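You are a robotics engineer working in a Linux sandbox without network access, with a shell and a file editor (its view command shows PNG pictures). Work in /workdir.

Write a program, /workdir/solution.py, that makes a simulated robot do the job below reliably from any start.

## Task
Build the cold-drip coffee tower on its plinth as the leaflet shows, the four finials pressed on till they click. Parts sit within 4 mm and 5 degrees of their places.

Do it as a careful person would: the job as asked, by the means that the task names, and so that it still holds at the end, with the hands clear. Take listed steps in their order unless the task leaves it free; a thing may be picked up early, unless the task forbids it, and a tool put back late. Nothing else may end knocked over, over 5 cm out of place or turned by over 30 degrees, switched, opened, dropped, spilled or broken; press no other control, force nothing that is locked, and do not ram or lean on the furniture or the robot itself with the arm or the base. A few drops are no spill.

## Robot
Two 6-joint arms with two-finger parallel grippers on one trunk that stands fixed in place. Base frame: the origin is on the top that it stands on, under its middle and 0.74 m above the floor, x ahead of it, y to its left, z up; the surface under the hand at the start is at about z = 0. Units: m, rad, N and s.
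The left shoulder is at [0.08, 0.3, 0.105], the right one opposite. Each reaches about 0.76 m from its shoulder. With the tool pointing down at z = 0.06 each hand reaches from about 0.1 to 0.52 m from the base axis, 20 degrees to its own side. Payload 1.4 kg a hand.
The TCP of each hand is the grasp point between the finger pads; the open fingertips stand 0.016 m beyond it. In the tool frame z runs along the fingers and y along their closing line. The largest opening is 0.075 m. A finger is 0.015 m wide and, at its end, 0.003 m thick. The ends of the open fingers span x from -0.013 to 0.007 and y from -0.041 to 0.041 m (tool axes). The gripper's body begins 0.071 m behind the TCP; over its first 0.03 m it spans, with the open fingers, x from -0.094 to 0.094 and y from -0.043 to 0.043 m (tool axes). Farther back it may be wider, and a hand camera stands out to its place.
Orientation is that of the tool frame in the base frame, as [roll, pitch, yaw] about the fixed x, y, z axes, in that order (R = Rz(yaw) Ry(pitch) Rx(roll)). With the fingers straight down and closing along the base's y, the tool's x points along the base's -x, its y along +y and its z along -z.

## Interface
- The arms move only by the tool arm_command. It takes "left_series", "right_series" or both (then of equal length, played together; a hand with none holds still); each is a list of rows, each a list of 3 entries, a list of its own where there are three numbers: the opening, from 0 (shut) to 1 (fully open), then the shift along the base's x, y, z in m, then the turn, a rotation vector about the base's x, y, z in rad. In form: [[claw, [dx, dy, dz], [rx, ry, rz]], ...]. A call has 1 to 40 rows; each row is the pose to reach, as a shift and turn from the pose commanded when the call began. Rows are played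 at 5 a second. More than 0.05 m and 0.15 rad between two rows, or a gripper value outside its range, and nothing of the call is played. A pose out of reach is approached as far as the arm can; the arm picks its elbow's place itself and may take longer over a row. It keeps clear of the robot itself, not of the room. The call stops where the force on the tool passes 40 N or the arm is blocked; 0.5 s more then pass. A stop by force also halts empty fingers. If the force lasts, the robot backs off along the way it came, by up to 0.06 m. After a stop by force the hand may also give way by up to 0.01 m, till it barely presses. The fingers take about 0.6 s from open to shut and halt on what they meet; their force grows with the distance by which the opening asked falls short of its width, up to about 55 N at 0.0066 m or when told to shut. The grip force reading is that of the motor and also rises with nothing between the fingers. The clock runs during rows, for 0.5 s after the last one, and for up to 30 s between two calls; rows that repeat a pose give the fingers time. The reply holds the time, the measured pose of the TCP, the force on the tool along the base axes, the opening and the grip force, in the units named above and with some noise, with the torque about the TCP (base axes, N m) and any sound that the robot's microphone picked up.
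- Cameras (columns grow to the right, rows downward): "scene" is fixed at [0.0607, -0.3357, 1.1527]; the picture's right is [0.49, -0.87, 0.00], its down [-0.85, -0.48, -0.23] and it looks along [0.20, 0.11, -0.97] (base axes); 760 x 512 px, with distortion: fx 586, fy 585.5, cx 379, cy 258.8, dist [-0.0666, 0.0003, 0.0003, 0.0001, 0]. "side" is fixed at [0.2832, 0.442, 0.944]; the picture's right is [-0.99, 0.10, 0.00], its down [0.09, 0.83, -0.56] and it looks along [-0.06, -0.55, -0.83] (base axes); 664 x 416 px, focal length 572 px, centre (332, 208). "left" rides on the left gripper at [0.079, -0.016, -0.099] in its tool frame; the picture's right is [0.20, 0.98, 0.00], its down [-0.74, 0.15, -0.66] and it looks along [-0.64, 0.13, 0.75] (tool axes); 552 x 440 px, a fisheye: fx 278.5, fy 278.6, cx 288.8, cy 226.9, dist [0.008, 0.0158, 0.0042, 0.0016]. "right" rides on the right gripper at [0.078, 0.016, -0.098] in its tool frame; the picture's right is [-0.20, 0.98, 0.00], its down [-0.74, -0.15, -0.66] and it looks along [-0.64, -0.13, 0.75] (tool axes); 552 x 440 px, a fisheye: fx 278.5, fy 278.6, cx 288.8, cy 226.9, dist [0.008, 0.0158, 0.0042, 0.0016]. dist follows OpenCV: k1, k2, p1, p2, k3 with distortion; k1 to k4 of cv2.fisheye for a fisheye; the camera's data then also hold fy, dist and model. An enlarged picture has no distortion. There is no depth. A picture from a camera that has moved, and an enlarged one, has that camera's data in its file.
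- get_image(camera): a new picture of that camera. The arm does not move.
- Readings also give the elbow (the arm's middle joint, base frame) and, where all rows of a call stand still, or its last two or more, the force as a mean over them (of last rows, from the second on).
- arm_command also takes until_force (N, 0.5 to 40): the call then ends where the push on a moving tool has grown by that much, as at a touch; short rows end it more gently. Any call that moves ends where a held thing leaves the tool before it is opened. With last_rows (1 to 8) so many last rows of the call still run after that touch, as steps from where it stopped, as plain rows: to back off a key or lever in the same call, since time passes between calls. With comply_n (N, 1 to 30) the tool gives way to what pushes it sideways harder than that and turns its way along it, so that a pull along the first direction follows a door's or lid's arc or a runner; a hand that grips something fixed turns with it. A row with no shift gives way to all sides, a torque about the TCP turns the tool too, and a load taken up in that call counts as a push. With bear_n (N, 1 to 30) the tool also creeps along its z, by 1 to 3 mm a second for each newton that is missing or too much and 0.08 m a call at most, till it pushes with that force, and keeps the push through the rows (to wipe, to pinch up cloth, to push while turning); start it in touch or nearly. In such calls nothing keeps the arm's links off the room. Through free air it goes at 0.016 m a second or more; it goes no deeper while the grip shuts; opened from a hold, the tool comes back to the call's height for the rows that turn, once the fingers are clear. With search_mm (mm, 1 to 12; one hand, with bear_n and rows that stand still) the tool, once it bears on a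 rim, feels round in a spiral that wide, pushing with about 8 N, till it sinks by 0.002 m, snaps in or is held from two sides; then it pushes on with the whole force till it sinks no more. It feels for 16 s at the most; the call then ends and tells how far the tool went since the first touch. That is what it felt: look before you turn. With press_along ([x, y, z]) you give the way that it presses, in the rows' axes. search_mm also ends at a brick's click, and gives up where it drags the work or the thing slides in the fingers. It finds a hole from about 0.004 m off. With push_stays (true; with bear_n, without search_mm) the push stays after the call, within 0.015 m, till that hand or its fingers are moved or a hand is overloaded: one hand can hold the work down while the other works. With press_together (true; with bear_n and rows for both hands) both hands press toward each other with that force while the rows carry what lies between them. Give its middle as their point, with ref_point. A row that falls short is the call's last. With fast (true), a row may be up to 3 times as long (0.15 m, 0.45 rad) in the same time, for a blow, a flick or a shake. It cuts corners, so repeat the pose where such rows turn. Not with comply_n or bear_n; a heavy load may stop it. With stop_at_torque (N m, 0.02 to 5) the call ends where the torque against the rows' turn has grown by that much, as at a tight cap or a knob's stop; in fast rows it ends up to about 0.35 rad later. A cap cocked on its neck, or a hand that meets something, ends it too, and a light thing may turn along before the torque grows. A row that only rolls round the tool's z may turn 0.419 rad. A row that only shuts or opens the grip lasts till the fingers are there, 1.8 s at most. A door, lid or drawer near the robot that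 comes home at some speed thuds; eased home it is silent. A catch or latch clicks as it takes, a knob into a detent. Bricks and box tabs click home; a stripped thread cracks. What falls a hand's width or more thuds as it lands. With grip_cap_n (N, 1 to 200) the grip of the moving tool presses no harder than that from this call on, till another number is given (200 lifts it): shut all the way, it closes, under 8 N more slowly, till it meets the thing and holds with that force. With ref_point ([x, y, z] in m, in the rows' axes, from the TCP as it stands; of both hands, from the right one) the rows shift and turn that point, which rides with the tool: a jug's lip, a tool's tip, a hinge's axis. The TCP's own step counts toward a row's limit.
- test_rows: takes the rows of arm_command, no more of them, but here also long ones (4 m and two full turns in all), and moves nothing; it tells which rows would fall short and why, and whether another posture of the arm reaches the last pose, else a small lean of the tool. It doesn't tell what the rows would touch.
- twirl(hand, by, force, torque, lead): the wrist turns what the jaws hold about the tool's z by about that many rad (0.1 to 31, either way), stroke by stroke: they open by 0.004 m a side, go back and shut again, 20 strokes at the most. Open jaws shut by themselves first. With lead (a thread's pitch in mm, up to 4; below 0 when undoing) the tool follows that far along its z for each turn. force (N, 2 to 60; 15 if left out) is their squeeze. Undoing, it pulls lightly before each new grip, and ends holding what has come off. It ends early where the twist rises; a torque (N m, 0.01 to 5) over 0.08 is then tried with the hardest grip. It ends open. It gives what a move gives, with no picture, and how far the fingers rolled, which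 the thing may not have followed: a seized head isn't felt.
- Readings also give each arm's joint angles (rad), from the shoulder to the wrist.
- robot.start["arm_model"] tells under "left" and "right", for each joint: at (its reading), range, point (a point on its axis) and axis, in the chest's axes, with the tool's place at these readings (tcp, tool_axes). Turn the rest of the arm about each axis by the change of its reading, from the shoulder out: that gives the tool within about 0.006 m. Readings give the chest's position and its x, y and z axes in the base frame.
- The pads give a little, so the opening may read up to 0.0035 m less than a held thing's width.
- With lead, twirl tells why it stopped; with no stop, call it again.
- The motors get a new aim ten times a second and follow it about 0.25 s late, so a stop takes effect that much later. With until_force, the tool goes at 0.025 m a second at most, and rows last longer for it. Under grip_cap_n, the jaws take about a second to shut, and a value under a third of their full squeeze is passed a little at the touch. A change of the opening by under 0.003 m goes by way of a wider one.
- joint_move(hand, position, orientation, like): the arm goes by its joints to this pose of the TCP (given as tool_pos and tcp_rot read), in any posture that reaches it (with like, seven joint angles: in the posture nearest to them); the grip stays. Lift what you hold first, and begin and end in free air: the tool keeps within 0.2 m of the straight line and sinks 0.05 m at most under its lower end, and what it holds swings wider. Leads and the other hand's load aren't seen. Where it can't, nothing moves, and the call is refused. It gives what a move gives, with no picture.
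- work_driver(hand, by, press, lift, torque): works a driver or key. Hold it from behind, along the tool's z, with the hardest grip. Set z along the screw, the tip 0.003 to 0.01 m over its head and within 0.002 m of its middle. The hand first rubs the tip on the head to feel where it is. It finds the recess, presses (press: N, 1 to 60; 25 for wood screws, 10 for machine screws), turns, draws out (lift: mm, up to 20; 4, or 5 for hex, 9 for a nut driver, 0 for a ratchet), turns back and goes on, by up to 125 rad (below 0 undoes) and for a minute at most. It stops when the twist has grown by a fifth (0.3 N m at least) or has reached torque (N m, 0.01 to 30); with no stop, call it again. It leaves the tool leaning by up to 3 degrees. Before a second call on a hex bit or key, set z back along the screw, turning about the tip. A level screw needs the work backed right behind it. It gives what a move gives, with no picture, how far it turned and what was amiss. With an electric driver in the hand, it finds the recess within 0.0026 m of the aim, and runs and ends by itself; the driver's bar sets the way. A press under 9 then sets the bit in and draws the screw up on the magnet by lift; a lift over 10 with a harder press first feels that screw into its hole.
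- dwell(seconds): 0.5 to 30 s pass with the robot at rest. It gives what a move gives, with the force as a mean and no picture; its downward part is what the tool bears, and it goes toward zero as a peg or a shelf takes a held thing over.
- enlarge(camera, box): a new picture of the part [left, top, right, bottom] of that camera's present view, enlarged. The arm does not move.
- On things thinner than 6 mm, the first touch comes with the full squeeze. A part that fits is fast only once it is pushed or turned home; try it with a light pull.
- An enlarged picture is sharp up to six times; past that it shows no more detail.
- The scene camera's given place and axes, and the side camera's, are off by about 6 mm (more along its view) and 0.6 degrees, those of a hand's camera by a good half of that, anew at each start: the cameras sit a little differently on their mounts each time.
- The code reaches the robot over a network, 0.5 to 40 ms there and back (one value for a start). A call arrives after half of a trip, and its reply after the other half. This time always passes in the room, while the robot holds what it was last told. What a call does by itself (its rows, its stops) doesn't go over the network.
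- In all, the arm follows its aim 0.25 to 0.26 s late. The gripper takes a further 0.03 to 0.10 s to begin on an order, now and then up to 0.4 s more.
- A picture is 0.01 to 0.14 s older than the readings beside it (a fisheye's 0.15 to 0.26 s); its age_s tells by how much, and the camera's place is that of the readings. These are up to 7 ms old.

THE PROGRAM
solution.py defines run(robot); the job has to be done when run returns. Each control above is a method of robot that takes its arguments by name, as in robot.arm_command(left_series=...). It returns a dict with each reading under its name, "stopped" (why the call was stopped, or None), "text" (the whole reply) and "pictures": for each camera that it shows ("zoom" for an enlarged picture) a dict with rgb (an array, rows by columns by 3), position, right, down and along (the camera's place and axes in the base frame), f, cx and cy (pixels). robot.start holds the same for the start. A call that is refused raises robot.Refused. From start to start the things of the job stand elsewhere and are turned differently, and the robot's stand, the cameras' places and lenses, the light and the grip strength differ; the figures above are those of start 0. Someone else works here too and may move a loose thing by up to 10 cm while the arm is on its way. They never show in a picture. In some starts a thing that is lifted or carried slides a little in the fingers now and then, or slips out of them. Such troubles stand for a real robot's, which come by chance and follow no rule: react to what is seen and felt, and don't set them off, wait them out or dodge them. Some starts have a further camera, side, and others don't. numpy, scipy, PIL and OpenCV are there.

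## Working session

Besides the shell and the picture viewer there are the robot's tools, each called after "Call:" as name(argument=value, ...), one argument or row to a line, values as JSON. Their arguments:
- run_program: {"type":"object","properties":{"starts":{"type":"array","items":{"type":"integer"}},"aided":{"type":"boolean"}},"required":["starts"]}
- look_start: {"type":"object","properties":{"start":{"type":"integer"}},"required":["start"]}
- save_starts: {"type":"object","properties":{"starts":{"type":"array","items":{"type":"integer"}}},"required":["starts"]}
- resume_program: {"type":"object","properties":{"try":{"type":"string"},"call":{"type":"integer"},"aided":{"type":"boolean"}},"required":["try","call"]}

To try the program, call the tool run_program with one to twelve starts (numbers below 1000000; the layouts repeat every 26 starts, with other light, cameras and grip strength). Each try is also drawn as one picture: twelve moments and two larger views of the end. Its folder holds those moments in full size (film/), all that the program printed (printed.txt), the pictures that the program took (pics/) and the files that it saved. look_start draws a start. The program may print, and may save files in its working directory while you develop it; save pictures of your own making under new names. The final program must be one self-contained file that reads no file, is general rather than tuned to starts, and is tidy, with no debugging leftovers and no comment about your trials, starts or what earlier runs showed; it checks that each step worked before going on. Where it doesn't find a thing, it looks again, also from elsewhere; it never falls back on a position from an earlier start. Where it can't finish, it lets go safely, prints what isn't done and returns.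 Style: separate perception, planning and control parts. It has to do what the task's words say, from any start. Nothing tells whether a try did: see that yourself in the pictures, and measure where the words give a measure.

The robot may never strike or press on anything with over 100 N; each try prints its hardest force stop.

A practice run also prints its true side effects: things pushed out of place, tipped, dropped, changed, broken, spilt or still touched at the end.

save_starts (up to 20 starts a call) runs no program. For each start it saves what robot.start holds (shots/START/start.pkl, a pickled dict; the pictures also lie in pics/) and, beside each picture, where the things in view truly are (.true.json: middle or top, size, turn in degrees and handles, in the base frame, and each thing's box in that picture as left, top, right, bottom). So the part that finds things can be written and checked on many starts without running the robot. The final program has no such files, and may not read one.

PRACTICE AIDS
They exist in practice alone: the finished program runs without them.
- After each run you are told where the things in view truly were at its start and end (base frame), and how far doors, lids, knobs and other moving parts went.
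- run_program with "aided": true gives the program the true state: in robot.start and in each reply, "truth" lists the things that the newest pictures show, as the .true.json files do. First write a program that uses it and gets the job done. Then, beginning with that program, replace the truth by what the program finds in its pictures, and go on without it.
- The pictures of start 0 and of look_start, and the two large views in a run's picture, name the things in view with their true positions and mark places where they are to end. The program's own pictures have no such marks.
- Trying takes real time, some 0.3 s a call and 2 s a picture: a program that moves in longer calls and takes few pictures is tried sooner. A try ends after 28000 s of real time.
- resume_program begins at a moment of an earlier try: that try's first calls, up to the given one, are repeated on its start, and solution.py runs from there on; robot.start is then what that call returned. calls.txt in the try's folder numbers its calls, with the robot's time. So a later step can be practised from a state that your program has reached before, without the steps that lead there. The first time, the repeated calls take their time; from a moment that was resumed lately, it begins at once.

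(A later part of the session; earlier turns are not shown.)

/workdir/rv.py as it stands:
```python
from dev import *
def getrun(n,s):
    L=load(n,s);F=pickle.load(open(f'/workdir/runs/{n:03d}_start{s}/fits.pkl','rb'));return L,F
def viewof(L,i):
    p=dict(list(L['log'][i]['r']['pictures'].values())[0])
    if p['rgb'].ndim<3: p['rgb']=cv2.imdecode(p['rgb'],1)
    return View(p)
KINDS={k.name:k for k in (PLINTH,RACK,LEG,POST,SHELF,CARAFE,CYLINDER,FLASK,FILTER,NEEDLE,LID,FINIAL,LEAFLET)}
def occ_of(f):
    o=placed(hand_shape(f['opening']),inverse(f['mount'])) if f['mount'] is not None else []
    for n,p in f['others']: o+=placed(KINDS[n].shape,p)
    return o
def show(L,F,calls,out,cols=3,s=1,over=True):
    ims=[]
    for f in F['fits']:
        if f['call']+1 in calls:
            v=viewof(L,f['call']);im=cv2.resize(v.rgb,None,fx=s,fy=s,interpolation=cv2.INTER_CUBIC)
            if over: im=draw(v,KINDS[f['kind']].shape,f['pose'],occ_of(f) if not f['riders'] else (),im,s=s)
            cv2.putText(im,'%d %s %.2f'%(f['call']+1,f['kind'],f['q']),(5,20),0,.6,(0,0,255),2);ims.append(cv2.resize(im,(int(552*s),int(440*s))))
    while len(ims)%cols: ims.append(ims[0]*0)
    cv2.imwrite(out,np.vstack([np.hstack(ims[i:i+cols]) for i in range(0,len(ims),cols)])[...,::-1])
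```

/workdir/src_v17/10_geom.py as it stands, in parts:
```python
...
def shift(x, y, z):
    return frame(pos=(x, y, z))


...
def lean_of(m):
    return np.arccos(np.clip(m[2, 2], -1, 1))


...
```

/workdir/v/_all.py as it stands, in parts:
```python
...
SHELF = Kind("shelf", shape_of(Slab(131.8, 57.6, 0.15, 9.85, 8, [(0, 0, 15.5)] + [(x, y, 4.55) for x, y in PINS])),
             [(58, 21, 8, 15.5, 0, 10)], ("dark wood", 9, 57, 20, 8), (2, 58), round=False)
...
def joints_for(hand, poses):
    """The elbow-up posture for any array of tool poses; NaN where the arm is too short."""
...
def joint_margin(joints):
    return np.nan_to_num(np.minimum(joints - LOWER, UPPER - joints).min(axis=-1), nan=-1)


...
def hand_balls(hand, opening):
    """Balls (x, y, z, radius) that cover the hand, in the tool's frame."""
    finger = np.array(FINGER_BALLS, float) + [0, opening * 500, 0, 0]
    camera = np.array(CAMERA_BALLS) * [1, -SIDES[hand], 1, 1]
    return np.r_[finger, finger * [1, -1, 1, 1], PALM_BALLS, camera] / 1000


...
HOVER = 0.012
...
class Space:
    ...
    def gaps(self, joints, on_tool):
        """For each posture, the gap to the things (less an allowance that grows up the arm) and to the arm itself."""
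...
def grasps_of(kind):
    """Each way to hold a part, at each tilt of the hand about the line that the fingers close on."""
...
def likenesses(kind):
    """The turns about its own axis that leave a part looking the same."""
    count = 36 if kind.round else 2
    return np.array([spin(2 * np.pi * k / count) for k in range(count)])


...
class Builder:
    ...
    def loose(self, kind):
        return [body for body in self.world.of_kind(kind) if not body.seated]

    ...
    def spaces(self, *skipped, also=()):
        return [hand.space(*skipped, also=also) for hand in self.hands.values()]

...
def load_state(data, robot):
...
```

```bash
cd /workdir && cat > m12.py <<'E'
from rv import *
import sys
class R: pass
b=load_state(open(sys.argv[1],'rb').read(),R());w=b.world
step=b.steps[13]
x=b.loose(SHELF)[0]
print([(y.kind.name,y.pose[:2,3].round(3).tolist()) for y in w.bodies if np.linalg.norm(y.pose[:2,3]-x.pose[:2,3])<0.22 and not y.seated])
rows=[]
for sp in b.spaces(x):
  for g in grasps_of(SHELF):
    for k,pose in enumerate(x.pose@likenesses(SHELF)):
        lifts = np.array([shift(0, 0, z) for z in np.linspace(0, 2*HOVER, 4)])
        j=joints_for(sp.hand,lifts@pose@g.pose)
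        m=np.minimum(joint_margin(j),np.nan_to_num(j[...,2])-0.4).min()
        if not m>-0.05: continue
        o,own=sp.gaps(j,hand_balls(sp.hand,g.opening))
        sc=min(m/0.2,(o.min()+.002)/.014,(own.min()+.012)/.042)
        rows.append((sc,sp.hand,k,int(np.degrees(np.pi-lean_of(g.pose))),g.width,g.pose[:2,3].round(3).tolist(),round(m,2),round(o.min()*1000),round(own.min()*1000),j[0].round(2).tolist()))
for r in sorted(rows,key=lambda r:-r[0])[:14]: print(round(r[0],2),*r[1:])
print([len(h.barred) for h in b.hands.values()])
E
python m12.py runs/019_start96/state_13_692.bin | cut -c1-250;python m12.py runs/019_start106/state_13_687.bin | cut -c1-250; cat src/10_geom.py | sed -n 40,101p
```

```text
[('plinth', [0.221, 0.041]), ('shelf', [0.029, 0.14]), ('finial', [0.108, 0.121])]
-0.16 left 1 24 0.058 [0.026, 0.0] 0.42 -4 -14 [-1.76, -0.5, 2.63, 0.6, 0.06, 0.13]
-0.18 left 1 29 0.058 [0.025, 0.0] 0.34 3 -19 [-1.74, -0.63, 2.72, 0.54, 0.08, 0.14]
-0.28 left 1 36 0.058 [0.024, 0.0] 0.25 10 -24 [-1.72, -0.77, 2.8, 0.49, 0.11, 0.15]
-0.3 left 0 24 0.053 [0.04, -0.006] 0.02 11 -25 [-1.47, -0.43, 2.58, 1.18, 0.38, 2.04]
-0.32 left 1 24 0.053 [-0.04, -0.006] 0.32 11 -25 [-1.99, -0.55, 2.63, 1.1, -0.42, -1.66]
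-0.32 left 1 15 0.0153 [-0.005, 0.021] 0.46 -4 -25 [-1.62, -0.47, 2.6, 0.75, 0.08, 0.27]
-0.32 left 1 29 0.053 [-0.04, -0.007] 0.22 11 -26 [-2.14, -0.49, 2.62, 1.14, -0.51, -1.84]
-0.33 left 0 15 0.053 [0.04, -0.005] 0.23 11 -26 [-1.65, -0.52, 2.61, 1.13, 0.27, 1.83]
-0.34 left 1 36 0.053 [-0.04, -0.008] 0.05 11 -26 [-2.27, -0.4, 2.61, 1.19, -0.58, -2.01]
-0.36 left 0 8 0.053 [0.04, -0.003] 0.34 11 -27 [-1.85, -0.56, 2.63, 1.08, 0.14, 1.62]
-0.36 left 1 8 0.053 [-0.04, -0.003] 0.4 11 -27 [-1.59, -0.55, 2.63, 1.02, -0.13, -1.25]
-0.36 left 1 9 0.053 [-0.04, -0.0] 0.41 10 -27 [-1.24, -0.33, 2.58, 1.0, 0.14, -0.9]
-0.36 left 1 15 0.053 [-0.04, -0.005] 0.37 11 -27 [-1.78, -0.58, 2.63, 1.05, -0.28, -1.44]
-0.37 left 1 0 0.053 [-0.04, -0.002] 0.42 10 -27 [-1.41, -0.47, 2.61, 1.0, 0.0, -1.08]
[0, 0]
[('shelf', [0.043, -0.169]), ('finial', [0.232, -0.166]), ('finial', [0.128, -0.322])]
0.13 left 0 19 0.0153 [0.001, 0.021] 0.26 0 191 [-1.39, 0.82, 1.19, 1.19, 0.34, -1.38]
0.09 left 0 29 0.0153 [0.003, 0.021] 0.23 -1 188 [-1.34, 0.89, 1.16, 1.23, 0.51, -1.31]
0.07 left 1 48 0.0153 [-0.009, -0.021] 0.08 -1 177 [-1.38, 0.87, 1.1, 1.37, 0.82, 1.85]
0.04 right 0 15 0.0153 [-0.005, 0.021] 0.32 -1 -9 [1.74, -0.39, 2.54, 1.04, 0.28, 1.74]
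0.03 right 0 8 0.0153 [-0.003, 0.021] 0.43 11 -11 [1.57, -0.41, 2.56, 0.99, 0.14, 1.57]
0.02 right 1 24 0.0153 [-0.006, -0.021] 0.37 11 -11 [1.46, -0.39, 2.55, 1.03, -0.42, -1.69]
-0.01 right 0 0 0.0153 [-0.002, 0.021] 0.46 11 -12 [1.41, -0.39, 2.57, 0.96, -0.0, 1.4]
-0.01 right 1 15 0.0153 [-0.005, -0.021] 0.43 -2 -10 [1.63, -0.42, 2.56, 0.99, -0.28, -1.51]
-0.02 right 1 29 0.0153 [-0.007, -0.021] 0.23 12 -13 [1.34, -0.34, 2.54, 1.07, -0.51, -1.83]
-0.05 right 0 9 0.0153 [-0.0, 0.021] 0.47 11 -14 [1.22, -0.32, 2.57, 0.95, -0.16, 1.22]
-0.06 right 1 36 0.0153 [-0.008, -0.021] 0.08 12 -15 [1.24, -0.27, 2.52, 1.12, -0.59, -1.98]
-0.11 right 0 19 0.0153 [0.001, 0.021] 0.46 11 -17 [1.07, -0.19, 2.55, 0.96, -0.3, 1.04]
-0.14 right 1 24 0.058 [0.026, 0.0] 0.42 -2 -18 [1.69, -0.54, 2.62, 1.0, -0.42, -1.45]
-0.14 right 0 29 0.0153 [0.003, 0.021] 0.44 2 -18 [0.96, -0.03, 2.52, 0.97, -0.42, 0.88]
[0, 0]
    """How a step of a frame shows at a point that lies lever away from its origin."""
    return np.block([[np.eye(3), -skew(lever)], [np.zeros((3, 3)), np.eye(3)]])


def variances(*deviations):
    return np.diag(np.square(np.concatenate([np.atleast_1d(d) for d in deviations])))


def shift(x, y, z):
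    return frame(pos=(x, y, z))


def inverse(m):
    return frame(m[:3, :3].T, -m[:3, :3].T @ m[:3, 3])


def apply(m, points):
    return np.asarray(points, float) @ m[:3, :3].T + m[:3, 3]


def apply_each(frames, point):
    return frames[..., :3, :3] @ np.asarray(point, float) + frames[..., :3, 3]


def unit(v):
    return v / np.maximum(np.linalg.norm(v, axis=-1, keepdims=True), 1e-12)


def turn(rotvec):
    return cv2.Rodrigues(np.asarray(rotvec, float))[0]


def rotvec(rot):
    return Rotation.from_matrix(rot).as_rotvec()


def moved(m, step):
    """The frame m shifted by step[:3] and turned about its own origin by step[3:], in its parent's axes."""
    return frame(turn(step[3:]) @ m[:3, :3], m[:3, 3] + step[:3])


def step_between(a, b):
    """The step for which moved(a, step) is b."""
    return np.r_[b[:3, 3] - a[:3, 3], rotvec(b[:3, :3] @ a[:3, :3].T)]


def yaw_of(m):
    return np.arctan2(m[1, 0], m[0, 0])


def lean_of(m):
    return np.arccos(np.clip(m[2, 2], -1, 1))


def lies(m):
    return lean_of(m) > 0.8


def aligning(a, b):
    """The least rotation that takes the direction a to the direction b."""
    axis = np.cross(a, b)
    return turn(unit(axis) * np.arctan2(np.linalg.norm(axis), np.dot(a, b)))
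```

```bash
cd /workdir && cat src/70_hand.py
```

```text
# ---------------------------------------------------------------- control: what one hand can do

class Hand:
    """An arm with its camera: it travels, picks parts up and seats them, or parks and watches its mate do so."""
    GAP, BITE = 0.003, 0.008
    PECKS = np.array([(0, 0), (0, 0), (0, 0), (1.8, 0), (-1.8, 0), (0, 1.5), (0, -1.5), (3.6, 0), (-3.6, 0)]) / 1000
    RUN_UP = np.array([0, 0, 0.015, 0.02, 0, 0])

    def __init__(self, world, finder, name):
        self.world, self.finder, self.name, self.camera = world, finder, name, world.hands[name]
        self.arm, self.mate, self.grasp, self.barred = Arm(world.robot, self.camera), None, None, []
        self.calibrated, self.parking = False, folded(1.7 * SIDES[name])

    @property
    def load(self):
        return next((body for body in self.world.bodies if body.holder is self.camera), None)

    @property
    def in_tool(self):
        return self.camera.mount @ self.load.pose

    @property
    def parked(self):
        return np.abs(self.parking - self.arm.joints).max() < 0.05

    @property
    def onlookers(self):
        return [self.mate.camera, *self.world.fixed[::-1]]

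    def space(self, *skipped, also=(), by_readings=False):
        base = BASES[self.mate.name]
        things = self.world.obstacles(*skipped) + [base, (base[0] @ spin(self.mate.parking[0]), PARKED_ARM), *also]
        return Space(self.name, things, self.barred, self.camera.frames if by_readings else None)

    def _go(self, posture):
        balls = hand_balls(self.name, max(self.camera.opening, self.arm.opening))
        if self.load:
            balls = np.r_[balls, load_balls(self.load.kind, self.in_tool)]
        path = plan_path(self.space(by_readings=True), self.arm.joints, posture, balls, self.arm.can_follow)
        if path is None:
            self.barred.append(posture)
            raise Mishap("there is no free path")
        self.arm.follow(path, 0.025 if self.load else 0.035)

    def travel(self, posture):
        if not np.all(np.isfinite(posture)):
            raise Mishap("a pose is out of reach")
        if not self.arm.aim_known:
            self._go(folded(self.arm.joints[0]))
            self.arm.restate_aim()
        if np.abs(posture - self.arm.joints).max() > 0.02:
            self._go(posture)

    def rise(self, height):
        self.arm.glide(shift(0, 0, height) @ self.camera.tool(), 0.004 if self.load else 0.006)

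    def park(self, plinth):
        """Gets out of the way, and finds how the camera then stands to the plinth."""
        if not self.parked:
            self.arm.opening = WIDEST
            self.travel(self.parking)
            self.camera.loosen(3.0, scale=4.0)
            for _ in range(2):
                self.world.look(self.camera, plinth)

    def calibrate(self, bodies):
        """Learns the arm's errors from its fingertips and from looks at the first thing that it can get near."""
        self.world.measure_fingers(self.camera)
        for body in bodies:
            postures = vantage_points(self.space(), body.kind.middle(body.pose), 5)
            for posture in postures:
                if self.arm.can_follow([posture]):
                    self.travel(posture)
                    self.world.look(self.camera, body)
            if len(postures) > 2:
                break
        self.world.measure_fingers(self.camera)
        self.calibrated = True

    def admits(self, hold):
        """Whether the robot's own checks let the hand come down to a hold. If not, its posture is barred."""
        tool = hold.pose @ hold.grasp.pose
        above, goal = (self.camera.readings_for(shift(0, 0, z) @ tool) for z in (hold.rise, -0.003))
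        corners = [folded(self.arm.joints[0]), folded(goal[0]), above, goal, goal + self.RUN_UP]
        if self.arm.can_follow(corners, hold.grasp.opening):
            return True
        self.barred.append(joints_for(self.name, tool))
        note('  barred', self.name, goal.round(2))
        return False

    def settle(self, pose, point, play, weights, tries):
        """Brings the tool to a pose, till the weighted miss at a point (in the tool's frame) is within play."""
        bias = np.zeros(6)
        for attempt in range(tries + 1):
            now = self.camera.tool()
            step = np.r_[apply(pose, point) - apply(now, point), rotvec(pose[:3, :3] @ now[:3, :3].T)]
            note('   settle %.1f' % (1000 * np.linalg.norm(weights @ step)), (step * 1000).round(1))
            if np.linalg.norm(step[:3]) > 0.018:
                raise Mishap("the hand is held up on its way")
            good = np.linalg.norm(weights @ step) < play * (1 + 0.08 * attempt)
            if good or attempt == tries or (bias := self.arm.trim(step, point, weights, bias)) is None:
                return

    def sight(self, body, slide):
        """Measures a loose part that may have been nudged or moved."""
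        world = self.world
        if body.peg is None:
            world.doubt(body, body.drift(slide))
        elif slide > 0.001 and not world.look(self.camera, rack := world.of_kind(RACK)[0]):
            if world.in_sight(self.camera, rack) and not world.look(self.camera, rack):
                self.finder.lose(rack)
                raise Mishap("the rack is not where it was")
        for upset in (0.005, 0.012) if body.peg is None else (0.002, 0.004):
            if world.look(self.camera, body, upset=body.drift(upset)):
                return
        self.finder.lose(body)
        raise Mishap(f"the {body.kind.name} is not where it was")

    def pick(self, body, hold):
        kind, world, arm, self.grasp = body.kind, self.world, self.arm, hold.grasp
        likeness, hover = inverse(body.pose) @ hold.pose, hover_height(kind, body.pose)

        def above(height):
            rot = aligning(hold.pose[:3, 2], body.pose[:3, 2]) @ hold.pose[:3, :3]
            return frame(rot if kind.round else (body.pose @ likeness)[:3, :3],
                         body.pose[:3, 3] + height * UP) @ self.grasp.pose

        arm.opening, arm.clicked = self.grasp.opening, False
        self.travel(self.camera.readings_for(above(hover + 0.006)))
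        self.sight(body, 0.003)
        arm.glide(above(hover - 0.005))
        self.sight(body, 0.0005)
        arm.glide(above(0.002))
        world.look(self.camera, body)
        arm.relax()
        self.settle(above(0), (0, 0, 0.01), 0.0015, np.diag([1, 1, 0.5, 0.03, 0.03, 0.005 if kind.round else 0.03]), 4)
        arm.set_opening(0, 6, grip_cap_n=kind.squeeze)
        note('  grip', kind.name, arm.width, arm.reply[self.name + '_finger_force'])
        if not self.grips():
            raise Mishap(f"the fingers missed the {kind.name}")
        world.take(body, self.camera)
        self.check_load([0.0005, 0.002, 0.0003], [0.02, 0.008, 0.03])
        arm.weight = kind.weight
        self.rise(2 * HOVER)
        self.check_load([0.0005, 0.0002, 0.0005], [0.004, 0.02, 0.004])

    def grips(self):
        return bool(self.arm.opening == 0 and -0.005 < self.arm.width - self.grasp.width < 0.003)

    def _slip(self, slides, twists):
        """Covariance of the held part's pose for slides along the tool's axes and twists about the pads."""
        axes = self.camera.mount[:3, :3].T
        lever = carried(self.load.pose[:3, 3] - apply(inverse(self.camera.mount), (0, 0, 0.005)))
        return lever @ block_diag(axes, axes) @ variances(slides, twists) @ block_diag(axes, axes).T @ lever.T

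    def check_load(self, slides, twists):
        """Measures the held part, which has settled in the fingers by about this much, or may have slid further."""
        self.world.doubt(self.load, self._slip(slides, twists))
        if self.grips() and not self.world.in_sight(self.camera, self.load):
            return
        for slide in (0.003, 0.008, 0.016) * self.grips():
            upset = self._slip([slide, 0.0007, slide], [0.015, min(35 * slide, 0.3), 0.015])
            if self.world.look(self.camera, self.load, upset=upset):
                return
        raise Mishap(f"the {self.load.kind.name} is not seen in the fingers")

    def carry_above(self, seat, rise):
        """Takes the held part to above a pose. Returns the turn about its own axis with which it will stand there."""
        kind, grasp = self.load.kind, replace(self.grasp, pose=inverse(self.in_tool))
        for _ in range(8):
            score, pose = best_stance(self.space(), kind, seat, grasp, rise)
            if score > 0 and self.admits(Hold(score, None, grasp, pose, rise)):
                self.travel(self.camera.readings_for(shift(0, 0, rise) @ pose @ grasp.pose))
                self.check_load([0.0002] * 3, [0.002, 0.005, 0.002])
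                return inverse(seat) @ pose
        raise Mishap(f"the {kind.name} sits in the fingers so that it cannot be put there")

    def align(self, step, by_own_camera=True):
        """Measures the held part and its seat together. The hand's own camera is weak in depth; a second one helps."""
        guides, ray = [guide.body for guide in step.guides], unit(self.load.pose[:3, 3])
        found = [self.world.look(self.camera, *group) for group in (guides[:1], guides[1:]) * by_own_camera]
        depth = block_diag(np.outer(ray, ray) * 0.003 ** 2, np.zeros((3, 3)))
        seen = self.world.compare(self.onlookers, self.load, guides, depth)
        note('  second view', seen)
        if by_own_camera and not seen and not any(found):
            self.camera.loosen(3.0, scale=4.0)
            raise Mishap(f"the seat of the {step.kind.name} is not seen")

    def height_over(self, step):
        """How far the highest point of the held part's foot is above its seat."""
        foot = np.c_[PINS, [0] * 4] / 1000 if self.load.kind is SHELF else np.zeros((1, 3))
        return apply(self.camera.tool() @ self.in_tool, foot)[:, 2].max() - step.seat()[2, 3]

    def enter(self, step, pose):
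        """Lowers the held part into the mouth of its fit, which it meets with the tool at this pose."""
        arm, point = self.arm, self.in_tool[:3, 3]
        rates = arm.sinking_rates(point)
        weights = np.diag([1, 1, 0.4, 0.03, 0.03, 0.005 if step.kind.round else 0.055])
        weights[:2, 2] = arm.slopes(point)[:2] @ rates
        arm.relax()
        self.settle(self.camera.tool(self.camera.readings_for(pose) - self.GAP * rates), point, step.play, weights, 8)
        gap = apply(self.camera.tool(), point)[2] - apply(pose, point)[2]
        note_truth('  before', self, step)
        arm.advance(rates * (gap + self.BITE), 8)
        note('  entered %.1f' % (1000 * (self.height_over(step) - step.depth)), (step_between(self.camera.tool() @ self.in_tool, pose @ self.in_tool) * 1000).round(1))
        return self.height_over(step) < max(step.depth - 0.55 * self.BITE, 0.0035)

    def sink(self, step, above):
        """Lowers the held part down its fit, stage by stage while it follows. Returns whether it is seen to be home."""
        height = self.height_over(step)
        for level in np.linspace(height, -0.002, int(max(height, 0) / 0.012) + 2)[1:]:
            self.arm.glide(above(level), 0.003)
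            note('  down', (step_between(self.camera.tool() @ self.in_tool, above(0) @ self.in_tool) * 1000).round(1), self.arm.reply[self.name + '_force'])
            if self.height_over(step) > level + 0.007:
                return False
        if step.kind is FINIAL:
            self.press_home()
        if not self.arm.clicked:
            self.arm.relax()
            self.camera.loosen(0.8)
            self.check_load([0.0003] * 3, [0.004, 0.01, 0.004])
            self.world.look(self.camera, step.guides[0].body)
            self.align(step, by_own_camera=False)
        note('  home? %.1f' % (1000 * self.height_over(step)), self.arm.clicked)
        return self.height_over(step) < (0.0015 if step.kind is FINIAL else 0.0035)

    def press_home(self):
        """Presses the held part down, harder and harder, till it clicks."""
        arm, point, force = self.arm, self.in_tool[:3, 3], 0
        arm.relax()
        posture = arm.joints
        while not arm.clicked and force < 18:
            arm.push(posture, point, force + 6, force)
            force += 6
        if force:
            arm.push(posture, point, 0, force)

    def place(self, step):
        """Sets the held part on its seat. After a miss it measures again, and then tries spots round the seat."""
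        likeness = self.carry_above(step.seat(), step.rise + HOVER)
        ahead = unit((self.world.placing(self.load)[0] - self.camera.locate()[0])[:3, 3] * [1, 1, 0])
        aside = np.zeros(3)

        def above(height):
            return frame(pos=aside + height * UP) @ step.seat() @ likeness @ inverse(self.in_tool)

        if step.rise > step.depth + HOVER:
            self.align(step)
            self.arm.glide(above(step.rise + self.GAP), 0.004)
        else:
            self.world.look(self.camera, step.guides[0].body)
        for attempt, (along, across) in enumerate(self.PECKS):
            aside = along * ahead + across * np.cross(UP, ahead)
            self.arm.glide(above(step.depth + self.GAP + 0.001), 0.004)
            self.check_load([0.0003] * 3, [0.003, 0.01, 0.003])
            self.align(step)
            self.arm.clicked = False
            if self.enter(step, above(step.depth)) and self.sink(step, above) or self.fastened():
                return
            for guide in step.supports:
                self.world.doubt(guide.body, standing(0.0004) * (guide.kind is not PLINTH))
        self.arm.glide(above(step.rise + HOVER), 0.004)
        raise Mishap(f"the {step.kind.name} does not go in")

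    def fastened(self):
        return self.arm.clicked and self.load.kind is FINIAL

    def put_down(self, spot, gap=0.0):
        """Lets go of the held part at a spot on the table, or this far above it."""
        body, likeness = self.load, self.carry_above(shift(0, 0, gap) @ spot, 2 * HOVER)
        for height, pace in ((0.004, 0.004), (-0.003, 0.002)):
            self.arm.glide(shift(0, 0, gap + height) @ spot @ likeness @ inverse(self.in_tool), pace)
        self.let_go()
        body.pose = frame(aligning(body.pose[:3, 2], spot[:3, 2]) @ body.pose[:3, :3], [*body.pose[:2, 3], spot[2, 3]])
        self.world.doubt(body, body.drift(0.003))

    def let_go(self):
        body, arm = self.load, self.arm
        arm.weight = 0.0
        arm.relax()
        self.world.leave(body)
        arm.set_opening(min(self.grasp.width + 0.012, self.grasp.opening), 4)
        self.rise(hover_height(body.kind, body.pose))

    def recover(self):
        """After a mishap, gets clear of whatever the hand is near, and writes off a part that it no longer holds."""
        if self.load and self.fastened():
            return
        self.arm.set_opening(self.arm.opening, 4)
        self.arm.aim_known = False
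        if self.load and not self.grips():
            note('  LOST', self.load.kind.name, self.arm.width, self.camera.tool()[:3, 3].round(3))
            self.finder.lose(self.load)
            self.arm.weight = 0.0
        if not self.load and self.arm.opening == 0:
            self.arm.set_opening(self.grasp.opening, 4)
        balls = hand_balls(self.name, self.arm.opening)
        if self.load or self.space(by_readings=True).clearance(self.arm.joints[None], balls)[0] < 0.02:
            self.rise(0.04)
```

```bash
cd /workdir && ls runs | tail -40 | tr '\n' ' '; grep -E "STEP" runs/*_start70/notes.txt | grep -i shelf | cut -c1-150; diff <(sed -n 1,60p src_v16/50_plan.py) <(sed -n 1,60p src/50_plan.py) | head -40
```

```text
9c9
< TILTS = np.radians([-30, -20, -10, 0, 8, 16, 24, 30, 36, 42, 48, 56, 65, 75, 90])
---
> TILTS = np.radians([-90, -65, -30, -20, -10, 0, 8, 16, 24, 30, 36, 42, 48, 56, 65, 75, 82, 90, 105, 120])
19c19
<     """What one arm must keep clear of: the table, itself, barred postures and things (pairs of a pose and blocks)."""
---
>     """What one arm must keep clear of: the table, itself, barred postures and things (pairs of a pose and blocks).
21c21,24
<     def __init__(self, hand, things, barred=()):
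---
>     Where postures are readings, true_frames gives the links' frames for them.
>     """
> 
>     def __init__(self, hand, things, barred, true_frames=None):
22a26
>         self.true_frames = true_frames
27,28c31,33
<         centres, radii = robot_balls(frames, on_tool)
<         far = np.linalg.norm(centres - apply_each(frames[:, 6], (0, 0, 0.014))[:, None], axis=2)
---
>         true = self.true_frames(joints) if self.true_frames else frames
>         centres, radii = robot_balls(true, on_tool)
>         far = np.linalg.norm(centres - apply_each(true[:, 6], (0, 0, 0.014))[:, None], axis=2)
56,60d60
<     return np.array(balls)
< 
< 
< @dataclass
< class Grasp:
```

```bash
cd /workdir && cat src/60_arm.py src/35_build.py
```

```text
# ---------------------------------------------------------------- control: moving one arm

class Mishap(Exception):
    """Something went wrong that a fresh look and another try may put right."""


def within_row_limits(start, poses):
    """The poses, with more put in wherever one lies too far from the last for a row."""
    rows = []
    for a, b in itertools.pairwise([start, *poses]):
        step = step_between(a, b)
        count = int(max(np.linalg.norm(step[:3]) / 0.048, np.linalg.norm(step[3:]) / 0.145)) + 1
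        rows += [moved(a, step * (k + 1) / count) for k in range(count)]
    return np.array(rows)


class Arm:
    """Drives one arm through postures, aiming ahead of each soft joint by as much as friction and load hold it back."""
    STIFFNESS = np.array([80.0, 80, 80, 10, 10, 10])
    FRICTION = np.array([0.004, 0.005, 0.004, 0.009, 0.009, 0.008])
    FRICTION_BY_LOAD = np.array([0, 0.0012, 0.0013, 0.004, 0, 0])
    SCATTER = np.array([0.002, 0.003, 0.003, 0.003, 0.0025, 0.003])

    def __init__(self, robot, camera):
        self.robot, self.camera, self.hand = robot, camera, camera.name
        self.reply, self.aim, self.aim_known = robot.start, told_pose(robot.start, self.hand), False
        self.other = None
        self.opening, self.weight, self.clicked = WIDEST, 0.0, False

    @property
    def joints(self):
        return self.camera.joints

    @property
    def width(self):
        return self.reply[self.hand + "_grip_width"]

    def friction(self, posture):
        return self.FRICTION + self.FRICTION_BY_LOAD * np.abs(gravity_torques(link_frames(self.hand, posture)))

    def slopes(self, point):
        """The step of a point, given in the tool's frame, for a unit turn of each joint."""
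        frames = link_frames(self.hand, self.joints)
        return joint_slopes(frames, apply(frames[6], point))

    def _series(self, poses, opening):
        """Rows for these poses, whose turns run on smoothly past half a turn."""
        steps = np.array([step_between(self.aim, pose) for pose in poses])
        for before, step in itertools.pairwise(steps):
            other_way = step[3:] - 2 * np.pi * unit(step[3:])
            step[3:] = min(step[3:], other_way, key=lambda option: np.linalg.norm(option - before[3:]))
        return {self.hand + "_series": [[float(opening / WIDEST), s[:3].tolist(), s[3:].tolist()] for s in steps]}

    def _take_in(self, reply, aim):
        """Keeps a reply's readings, and raises a mishap if the call did not get to its aim."""
        self.reply, self.aim = reply, aim
        self.clicked |= any(sound in str(reply.get("heard")) for sound in ("snap", "click"))
        self.camera.track(joints_for(self.hand, told_pose(reply, self.hand)), self.width)
        if reply.get("heard"): note('  heard', reply['heard'])
        if reply["stopped"] or any("out of reach" in key for key in reply):
            for arm in (self, self.other):
                arm.aim, arm.aim_known = told_pose(reply, arm.hand), False
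            raise Mishap(reply["stopped"] or "the arm fell short of its aim")

    def command(self, postures, **options):
        """Plays aims for the joints, one to a row."""
        frames = link_frames(self.hand, postures[-1])
        aims = postures + self.weight * joint_slopes(frames, frames[6, :3, 3])[2] / self.STIFFNESS
        poses = within_row_limits(self.aim, tool_pose(self.hand, np.clip(aims, LOWER + 0.005, UPPER - 0.005)))
        while len(poses):
            turns = np.cumsum([np.linalg.norm(step_between(*pair)[3:]) for pair in itertools.pairwise(poses[:40])])
            rows, poses = np.split(poses, [1 + np.count_nonzero(turns < 2.4)])
            try:
                reply = self.robot.arm_command(**self._series(rows, self.opening), **options)
            except self.robot.Refused as refusal:
                raise Mishap(str(refusal)) from refusal
            self._take_in(reply, rows[-1])

    def restate_aim(self):
        """In free air, gives the arm its present pose as an absolute aim, for later rows to count from."""
        pose = tool_pose(self.hand, self.joints)
        try:
            reply = self.robot.joint_move(hand=self.hand, position=pose[:3, 3].tolist(),
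                                          orientation=Rotation.from_matrix(pose[:3, :3]).as_euler("xyz").tolist(),
                                          like=list(self.reply[self.hand + "_joint angles"]))
        except self.robot.Refused:
            return
        self._take_in(reply, pose)
        self.aim_known = True

    def can_follow(self, corners, opening=None):
        """Whether the robot's own checks let the arm pass through these postures."""
        if not np.all(np.isfinite(corners)) or joint_margin(np.array(corners)).min() < 0:
            return False
        lines = [np.linspace(a, b, min(int(np.abs(b - a).max() / 0.15), 9) + 2)[1:]
                 for a, b in itertools.pairwise([self.joints, *corners])]
        poses = tool_pose(self.hand, np.concatenate(lines)[-40:])
        try:
            reply = self.robot.test_rows(**self._series(poses, self.opening if opening is None else opening))
        except self.robot.Refused:
            return True
        if "fall short" in reply["text"]: note('  test', reply["text"][:200])
        return "fall short" not in reply["text"]

    def follow(self, corners, pace):
        """Goes through the corner postures on straight lines, by about pace a row."""
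        aims, last = [], self.joints
        for corner in corners:
            if np.abs(corner - last).max() > 1e-6:
                line = postures_between(self.hand, last, corner, pace)
                ahead = self.friction(corner) * np.clip((corner - last) / 0.004, -1, 1)
                eased = [(2 * last + line[0]) / 3, *line[:-1], (2 * corner + np.r_[[last], line][-2]) / 3, corner]
                aims += [posture + ahead for posture in eased]
                last = corner
        if aims:
            self.command(np.array(aims + aims[-1:]))

    def glide(self, pose, pace=0.006):
        """Takes the tool on a straight line to a true pose."""
        start = self.camera.tool()
        step = step_between(start, pose)
        count = int(max(np.linalg.norm(step[:3]), np.linalg.norm(step[3:]) / 4) / pace) + 2
        line = np.array([self.camera.readings_for(moved(start, step * (k + 1) / count)) for k in range(count)])
        if not np.all(np.isfinite(line)):
            raise Mishap("a pose is out of reach")
        speeds = np.diff(np.r_[[self.joints], line], axis=0) * count
        aims = line + self.friction(line[-1]) * np.clip(speeds / 0.004, -1, 1)
        self.command(np.r_[aims, aims[-1:]])

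    def trim(self, step, point, weights, bias):
        """A small step of a point on the hand, by those joints whose scatter spoils it least.

        bias is added to the joints' aims. Returns the bias for a further step, or None if no joint can help.
        """
        slopes, options = weights @ self.slopes(point), []
        for used in itertools.product((0, 1), repeat=6):
            part = slopes * used
            change = np.linalg.solve(part.T @ part + 1e-4 * np.eye(6), part.T @ (weights @ step))
            options.append((np.sum((weights @ step - part @ change) ** 2) + np.sum((part * self.SCATTER) ** 2)
                            + 1e-4 * change @ change + 1e-9 * sum(used), change))
        change = min(options, key=lambda option: option[0])[1]
        if not change.any():
            return None
        lift = self.slopes(point)[2]
        way = np.where((np.abs(change) < 0.008) & (np.abs(lift) > 0.1), -np.sign(lift), np.sign(change)) * (change != 0)
        goal, friction = self.joints + change, self.friction(self.joints)
        start = goal - way * np.maximum(change * way, 0.014)
        back = start - way * friction * (np.abs(start - self.joints) > 1e-6)
        ramp = np.linspace(start, goal, 4)[[1, 2, 3, 3, 3]] + 1.1 * way * friction
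        self.command(np.r_[[back, back], ramp, [goal]] + bias)
        short = goal - self.joints
        return np.clip(bias + short - np.clip(short, -0.004, 0.004), -0.02, 0.02)

    def sinking_rates(self, point):
        """Joint rates that lower a point on the hand, by as few joints as keep its way near plumb."""
        slopes = self.slopes(point)[:3]
        for used in ([1], [2], [1, 2]):
            rates = np.zeros(6)
            rates[used] = np.linalg.lstsq(slopes[:, used], -UP, rcond=None)[0]
            way = slopes @ rates
            if np.hypot(*way[:2]) < -0.3 * way[2]:
                break
        return rates / -way[2]

    def advance(self, change, rows):
        """Turns some joints by a little, while friction keeps the others where they are."""
        line = np.linspace(self.joints, self.joints + change, rows + 1) + self.friction(self.joints) * np.sign(change)
        self.command(np.r_[line[1:], line[-1:]])

    def push(self, posture, point, force, before=0.0):
        """Bears down through a point on the hand that is held up, without leaving the posture."""
        give = -self.slopes(point)[2] / self.STIFFNESS
        self.command(posture + np.outer(np.linspace(before, force, 7)[[1, 2, 3, 4, 5, 6, 6]], give))

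    def relax(self):
        """Takes the push out of the joints."""
        self.command(np.array([self.joints] * 2))

    def set_opening(self, opening, rows, **options):
        self.opening = float(np.clip(opening, 0, WIDEST))
        self.command(np.array([self.joints] * rows), **options)
# ---------------------------------------------------------------- the robot's build

SIDES = {"left": 1, "right": -1}
LOWER = np.array([-2.583, -1.536, 0.035, -1.536, -1.536, -2.06])
UPPER = np.array([2.583, 2.06, 3.054, 1.536, 1.536, 2.06])
AXES = np.array([(0, 0, 1), (0, 1, 0), (0, 1, 0), (0, 1, 0), (0, 0, -1), (1, 0, 0)], float)
ZEROS = np.array([0, 0, -np.pi / 2, 0, 0, 0])
LINKS = np.array([(0, 0, 0), (0.02, 0, 0), (0, 0, 0.264), (0.245, 0, 0.06), (0.074, 0, 0), (0, 0, 0)])
TOOL = frame([[0, 0, 1], [0, 1, 0], [-1, 0, 0]], (0.1663, 0, -0.044))
MASSES = np.array([0, 1.0, 1.0, 0.45, 0.4, 0.7])
CENTRES = np.array([(0, 0, 0), (0, 0, 0.13), (0.12, 0, 0.055), (0.05, 0, 0.03), (0, 0, 0), (0.07, 0, 0)])
WIDEST = 0.075

FINGER_END = Hull([(7, 0, 16), (-5, 0, 16), (6.3, 2.6, 15.5), (-4.5, 2.6, 15.5),
                   (7.5, 0, -10), (-30, 0, -10), (5, 7.4, -10), (-26, 7.4, -10)])
FINGER_ROOT = Hull([(8.5, -0.3, -8), (-29, -0.3, -8), (6, 7.6, -8), (-26, 7.6, -8),
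                    (10, -0.3, -56), (-75, -0.3, -56), (6, 29, -46), (-75, 29, -46), (6, 29, -56)])
PALM = Hull(list(itertools.product((-94, 12), (-50, 50), (-52, -80))))
FINGER_BALLS = [(x, y, z, radius) for z, y, radius, xs in (
    (14, 1.3, 2, (-4, 0.5, 5)), (8, 1.9, 2.6, (-10, -3, 4.5)), (0, 2.6, 3.2, (-18, -11, -3, 4)),
    (-10, 3.7, 4.2, (-26, -16, -6, 3.5)), (-22, 7, 7.5, (-33, -22, -10, 1)), (-34, 10, 10.5, (-45, -31, -16, -2)),
    (-50, 14, 14, (-80, -62, -44, -25, -5))) for x in xs]
PALM_BALLS = [(x, y, -68, 17) for x in (-80, -55, -30, -4) for y in (-29, 0, 29)] + [
    (-44, 0, -100, 33), (-44, 0, -130, 33), (-44, 0, -166, 36), (-86, 0, -95, 17)]
CAMERA_BALLS = [(87, 16, -108, 19), (62, 12, -110, 10), (42, 9, -112, 10), (22, 6, -114, 10), (2, 3, -116, 10)]
ARM_BALLS = {1: [(0, 0, 130, 42), (0, 0, 200, 42), (0, 0, 264, 50)],
             2: [(60, 0, 55, 42), (125, 0, 60, 38), (185, 0, 60, 38), (245, 0, 60, 42)],
             3: [(40, 0, 45, 36), (74, 0, 50, 40)]}


def shoulder(hand):
    return np.array([0.06, 0.3 * SIDES[hand], 0.105])


def told_pose(reply, hand):
    return frame(Rotation.from_euler("xyz", reply[hand + "_tcp_rot"]).as_matrix(), reply[hand + "_tool_pos"])


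def link_frames(hand, joints, errors=np.zeros((6, 6))):
    """The frames of the six links and of the tool, for any array of postures."""
    angles = (np.asarray(joints) + ZEROS)[..., None, None]
    chain = [frame(pos=shoulder(hand))]
    for j, axis in enumerate(AXES):
        joint = np.zeros(angles.shape[:-3] + (4, 4)) + np.eye(4)
        angle, cross = angles[..., j, :, :], skew(axis)
        joint[..., :3, :3] += np.sin(angle) * cross + (1 - np.cos(angle)) * (cross @ cross)
        chain.append(chain[-1] @ moved(frame(pos=LINKS[j]), errors[j]) @ joint)
    return np.stack(chain[1:] + [chain[-1] @ TOOL], axis=-3)


def tool_pose(hand, joints):
    return link_frames(hand, joints)[..., 6, :, :]


def joints_for(hand, poses):
    """The elbow-up posture for any array of tool poses; NaN where the arm is too short."""
    wrist = poses @ inverse(TOOL)
    x, y, z = np.moveaxis(wrist[..., :3, 3] - shoulder(hand), -1, 0)
    swing = np.arctan2(y, x)
    c, s = np.cos(swing)[..., None], np.sin(swing)[..., None]
    ahead, aside, up = (c * wrist[..., 0, :3] + s * wrist[..., 1, :3], c * wrist[..., 1, :3] - s * wrist[..., 0, :3],
                        wrist[..., 2, :3])
    pitch = np.arctan2(-up[..., 0], ahead[..., 0])
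    out, rise = np.hypot(x, y) - LINKS[1, 0] - LINKS[4, 0] * np.cos(pitch), z + LINKS[4, 0] * np.sin(pitch)
    upper, fore = np.linalg.norm(LINKS[2:4], axis=1)
    with np.errstate(invalid="ignore"):
        bend = np.arccos((out ** 2 + rise ** 2 - upper ** 2 - fore ** 2) / (2 * upper * fore))
    lean = np.arctan2(out, rise) - np.arctan2(fore * np.sin(bend), upper + fore * np.cos(bend))
    elbow = bend + np.arctan2(LINKS[3, 2], LINKS[3, 0])
    return np.stack([swing, lean, elbow, pitch - lean - elbow + np.pi / 2, -np.arcsin(np.clip(aside[..., 0], -1, 1)),
                     np.arctan2(-aside[..., 2], aside[..., 1])], axis=-1)


def joint_margin(joints):
    return np.nan_to_num(np.minimum(joints - LOWER, UPPER - joints).min(axis=-1), nan=-1)


def joint_slopes(frames, point):
    """The step at a point on the hand for a unit turn of each joint, in columns."""
    axes = np.einsum("jab,jb->ja", frames[:6, :3, :3], AXES)
    return np.r_[np.cross(axes, point - frames[:6, :3, 3]).T, axes.T]


def gravity_torques(frames):
    """The torque of the links' weight on each joint, for any array of link frames."""
    rots, origins, borne = frames[..., :6, :3, :3], frames[..., :6, :3, 3], np.triu(np.ones((6, 6))) * MASSES
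    centres, axes = (np.einsum("...jab,jb->...ja", rots, vectors) for vectors in (CENTRES, AXES))
    moments = borne @ (centres + origins) - borne.sum(axis=1)[:, None] * origins
    return -9.81 * np.cross(axes, moments)[..., 2]


def finger_shape(solid, opening):
    return [(solid, np.diag([1.0, side, 1, 1]) @ shift(0, opening / 2, 0)) for side in (1, -1)]


def hand_shape(opening):
    return finger_shape(FINGER_END, opening) + finger_shape(FINGER_ROOT, opening) + shape_of(PALM)


def hand_balls(hand, opening):
    """Balls (x, y, z, radius) that cover the hand, in the tool's frame."""
    finger = np.array(FINGER_BALLS, float) + [0, opening * 500, 0, 0]
    camera = np.array(CAMERA_BALLS) * [1, -SIDES[hand], 1, 1]
    return np.r_[finger, finger * [1, -1, 1, 1], PALM_BALLS, camera] / 1000


def robot_balls(frames, on_tool):
    """Centres and radii of balls that cover the arm and what rides on the tool, for any array of link frames."""
    groups = [(6, on_tool)] + [(link, np.array(balls) / 1000) for link, balls in ARM_BALLS.items()]
    centres = [balls[:, :3] @ np.swapaxes(frames[..., k, :3, :3], -1, -2) + frames[..., k, None, :3, 3]
               for k, balls in groups]
    return np.concatenate(centres, axis=-2), np.concatenate([balls[:, 3] for _, balls in groups])
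```

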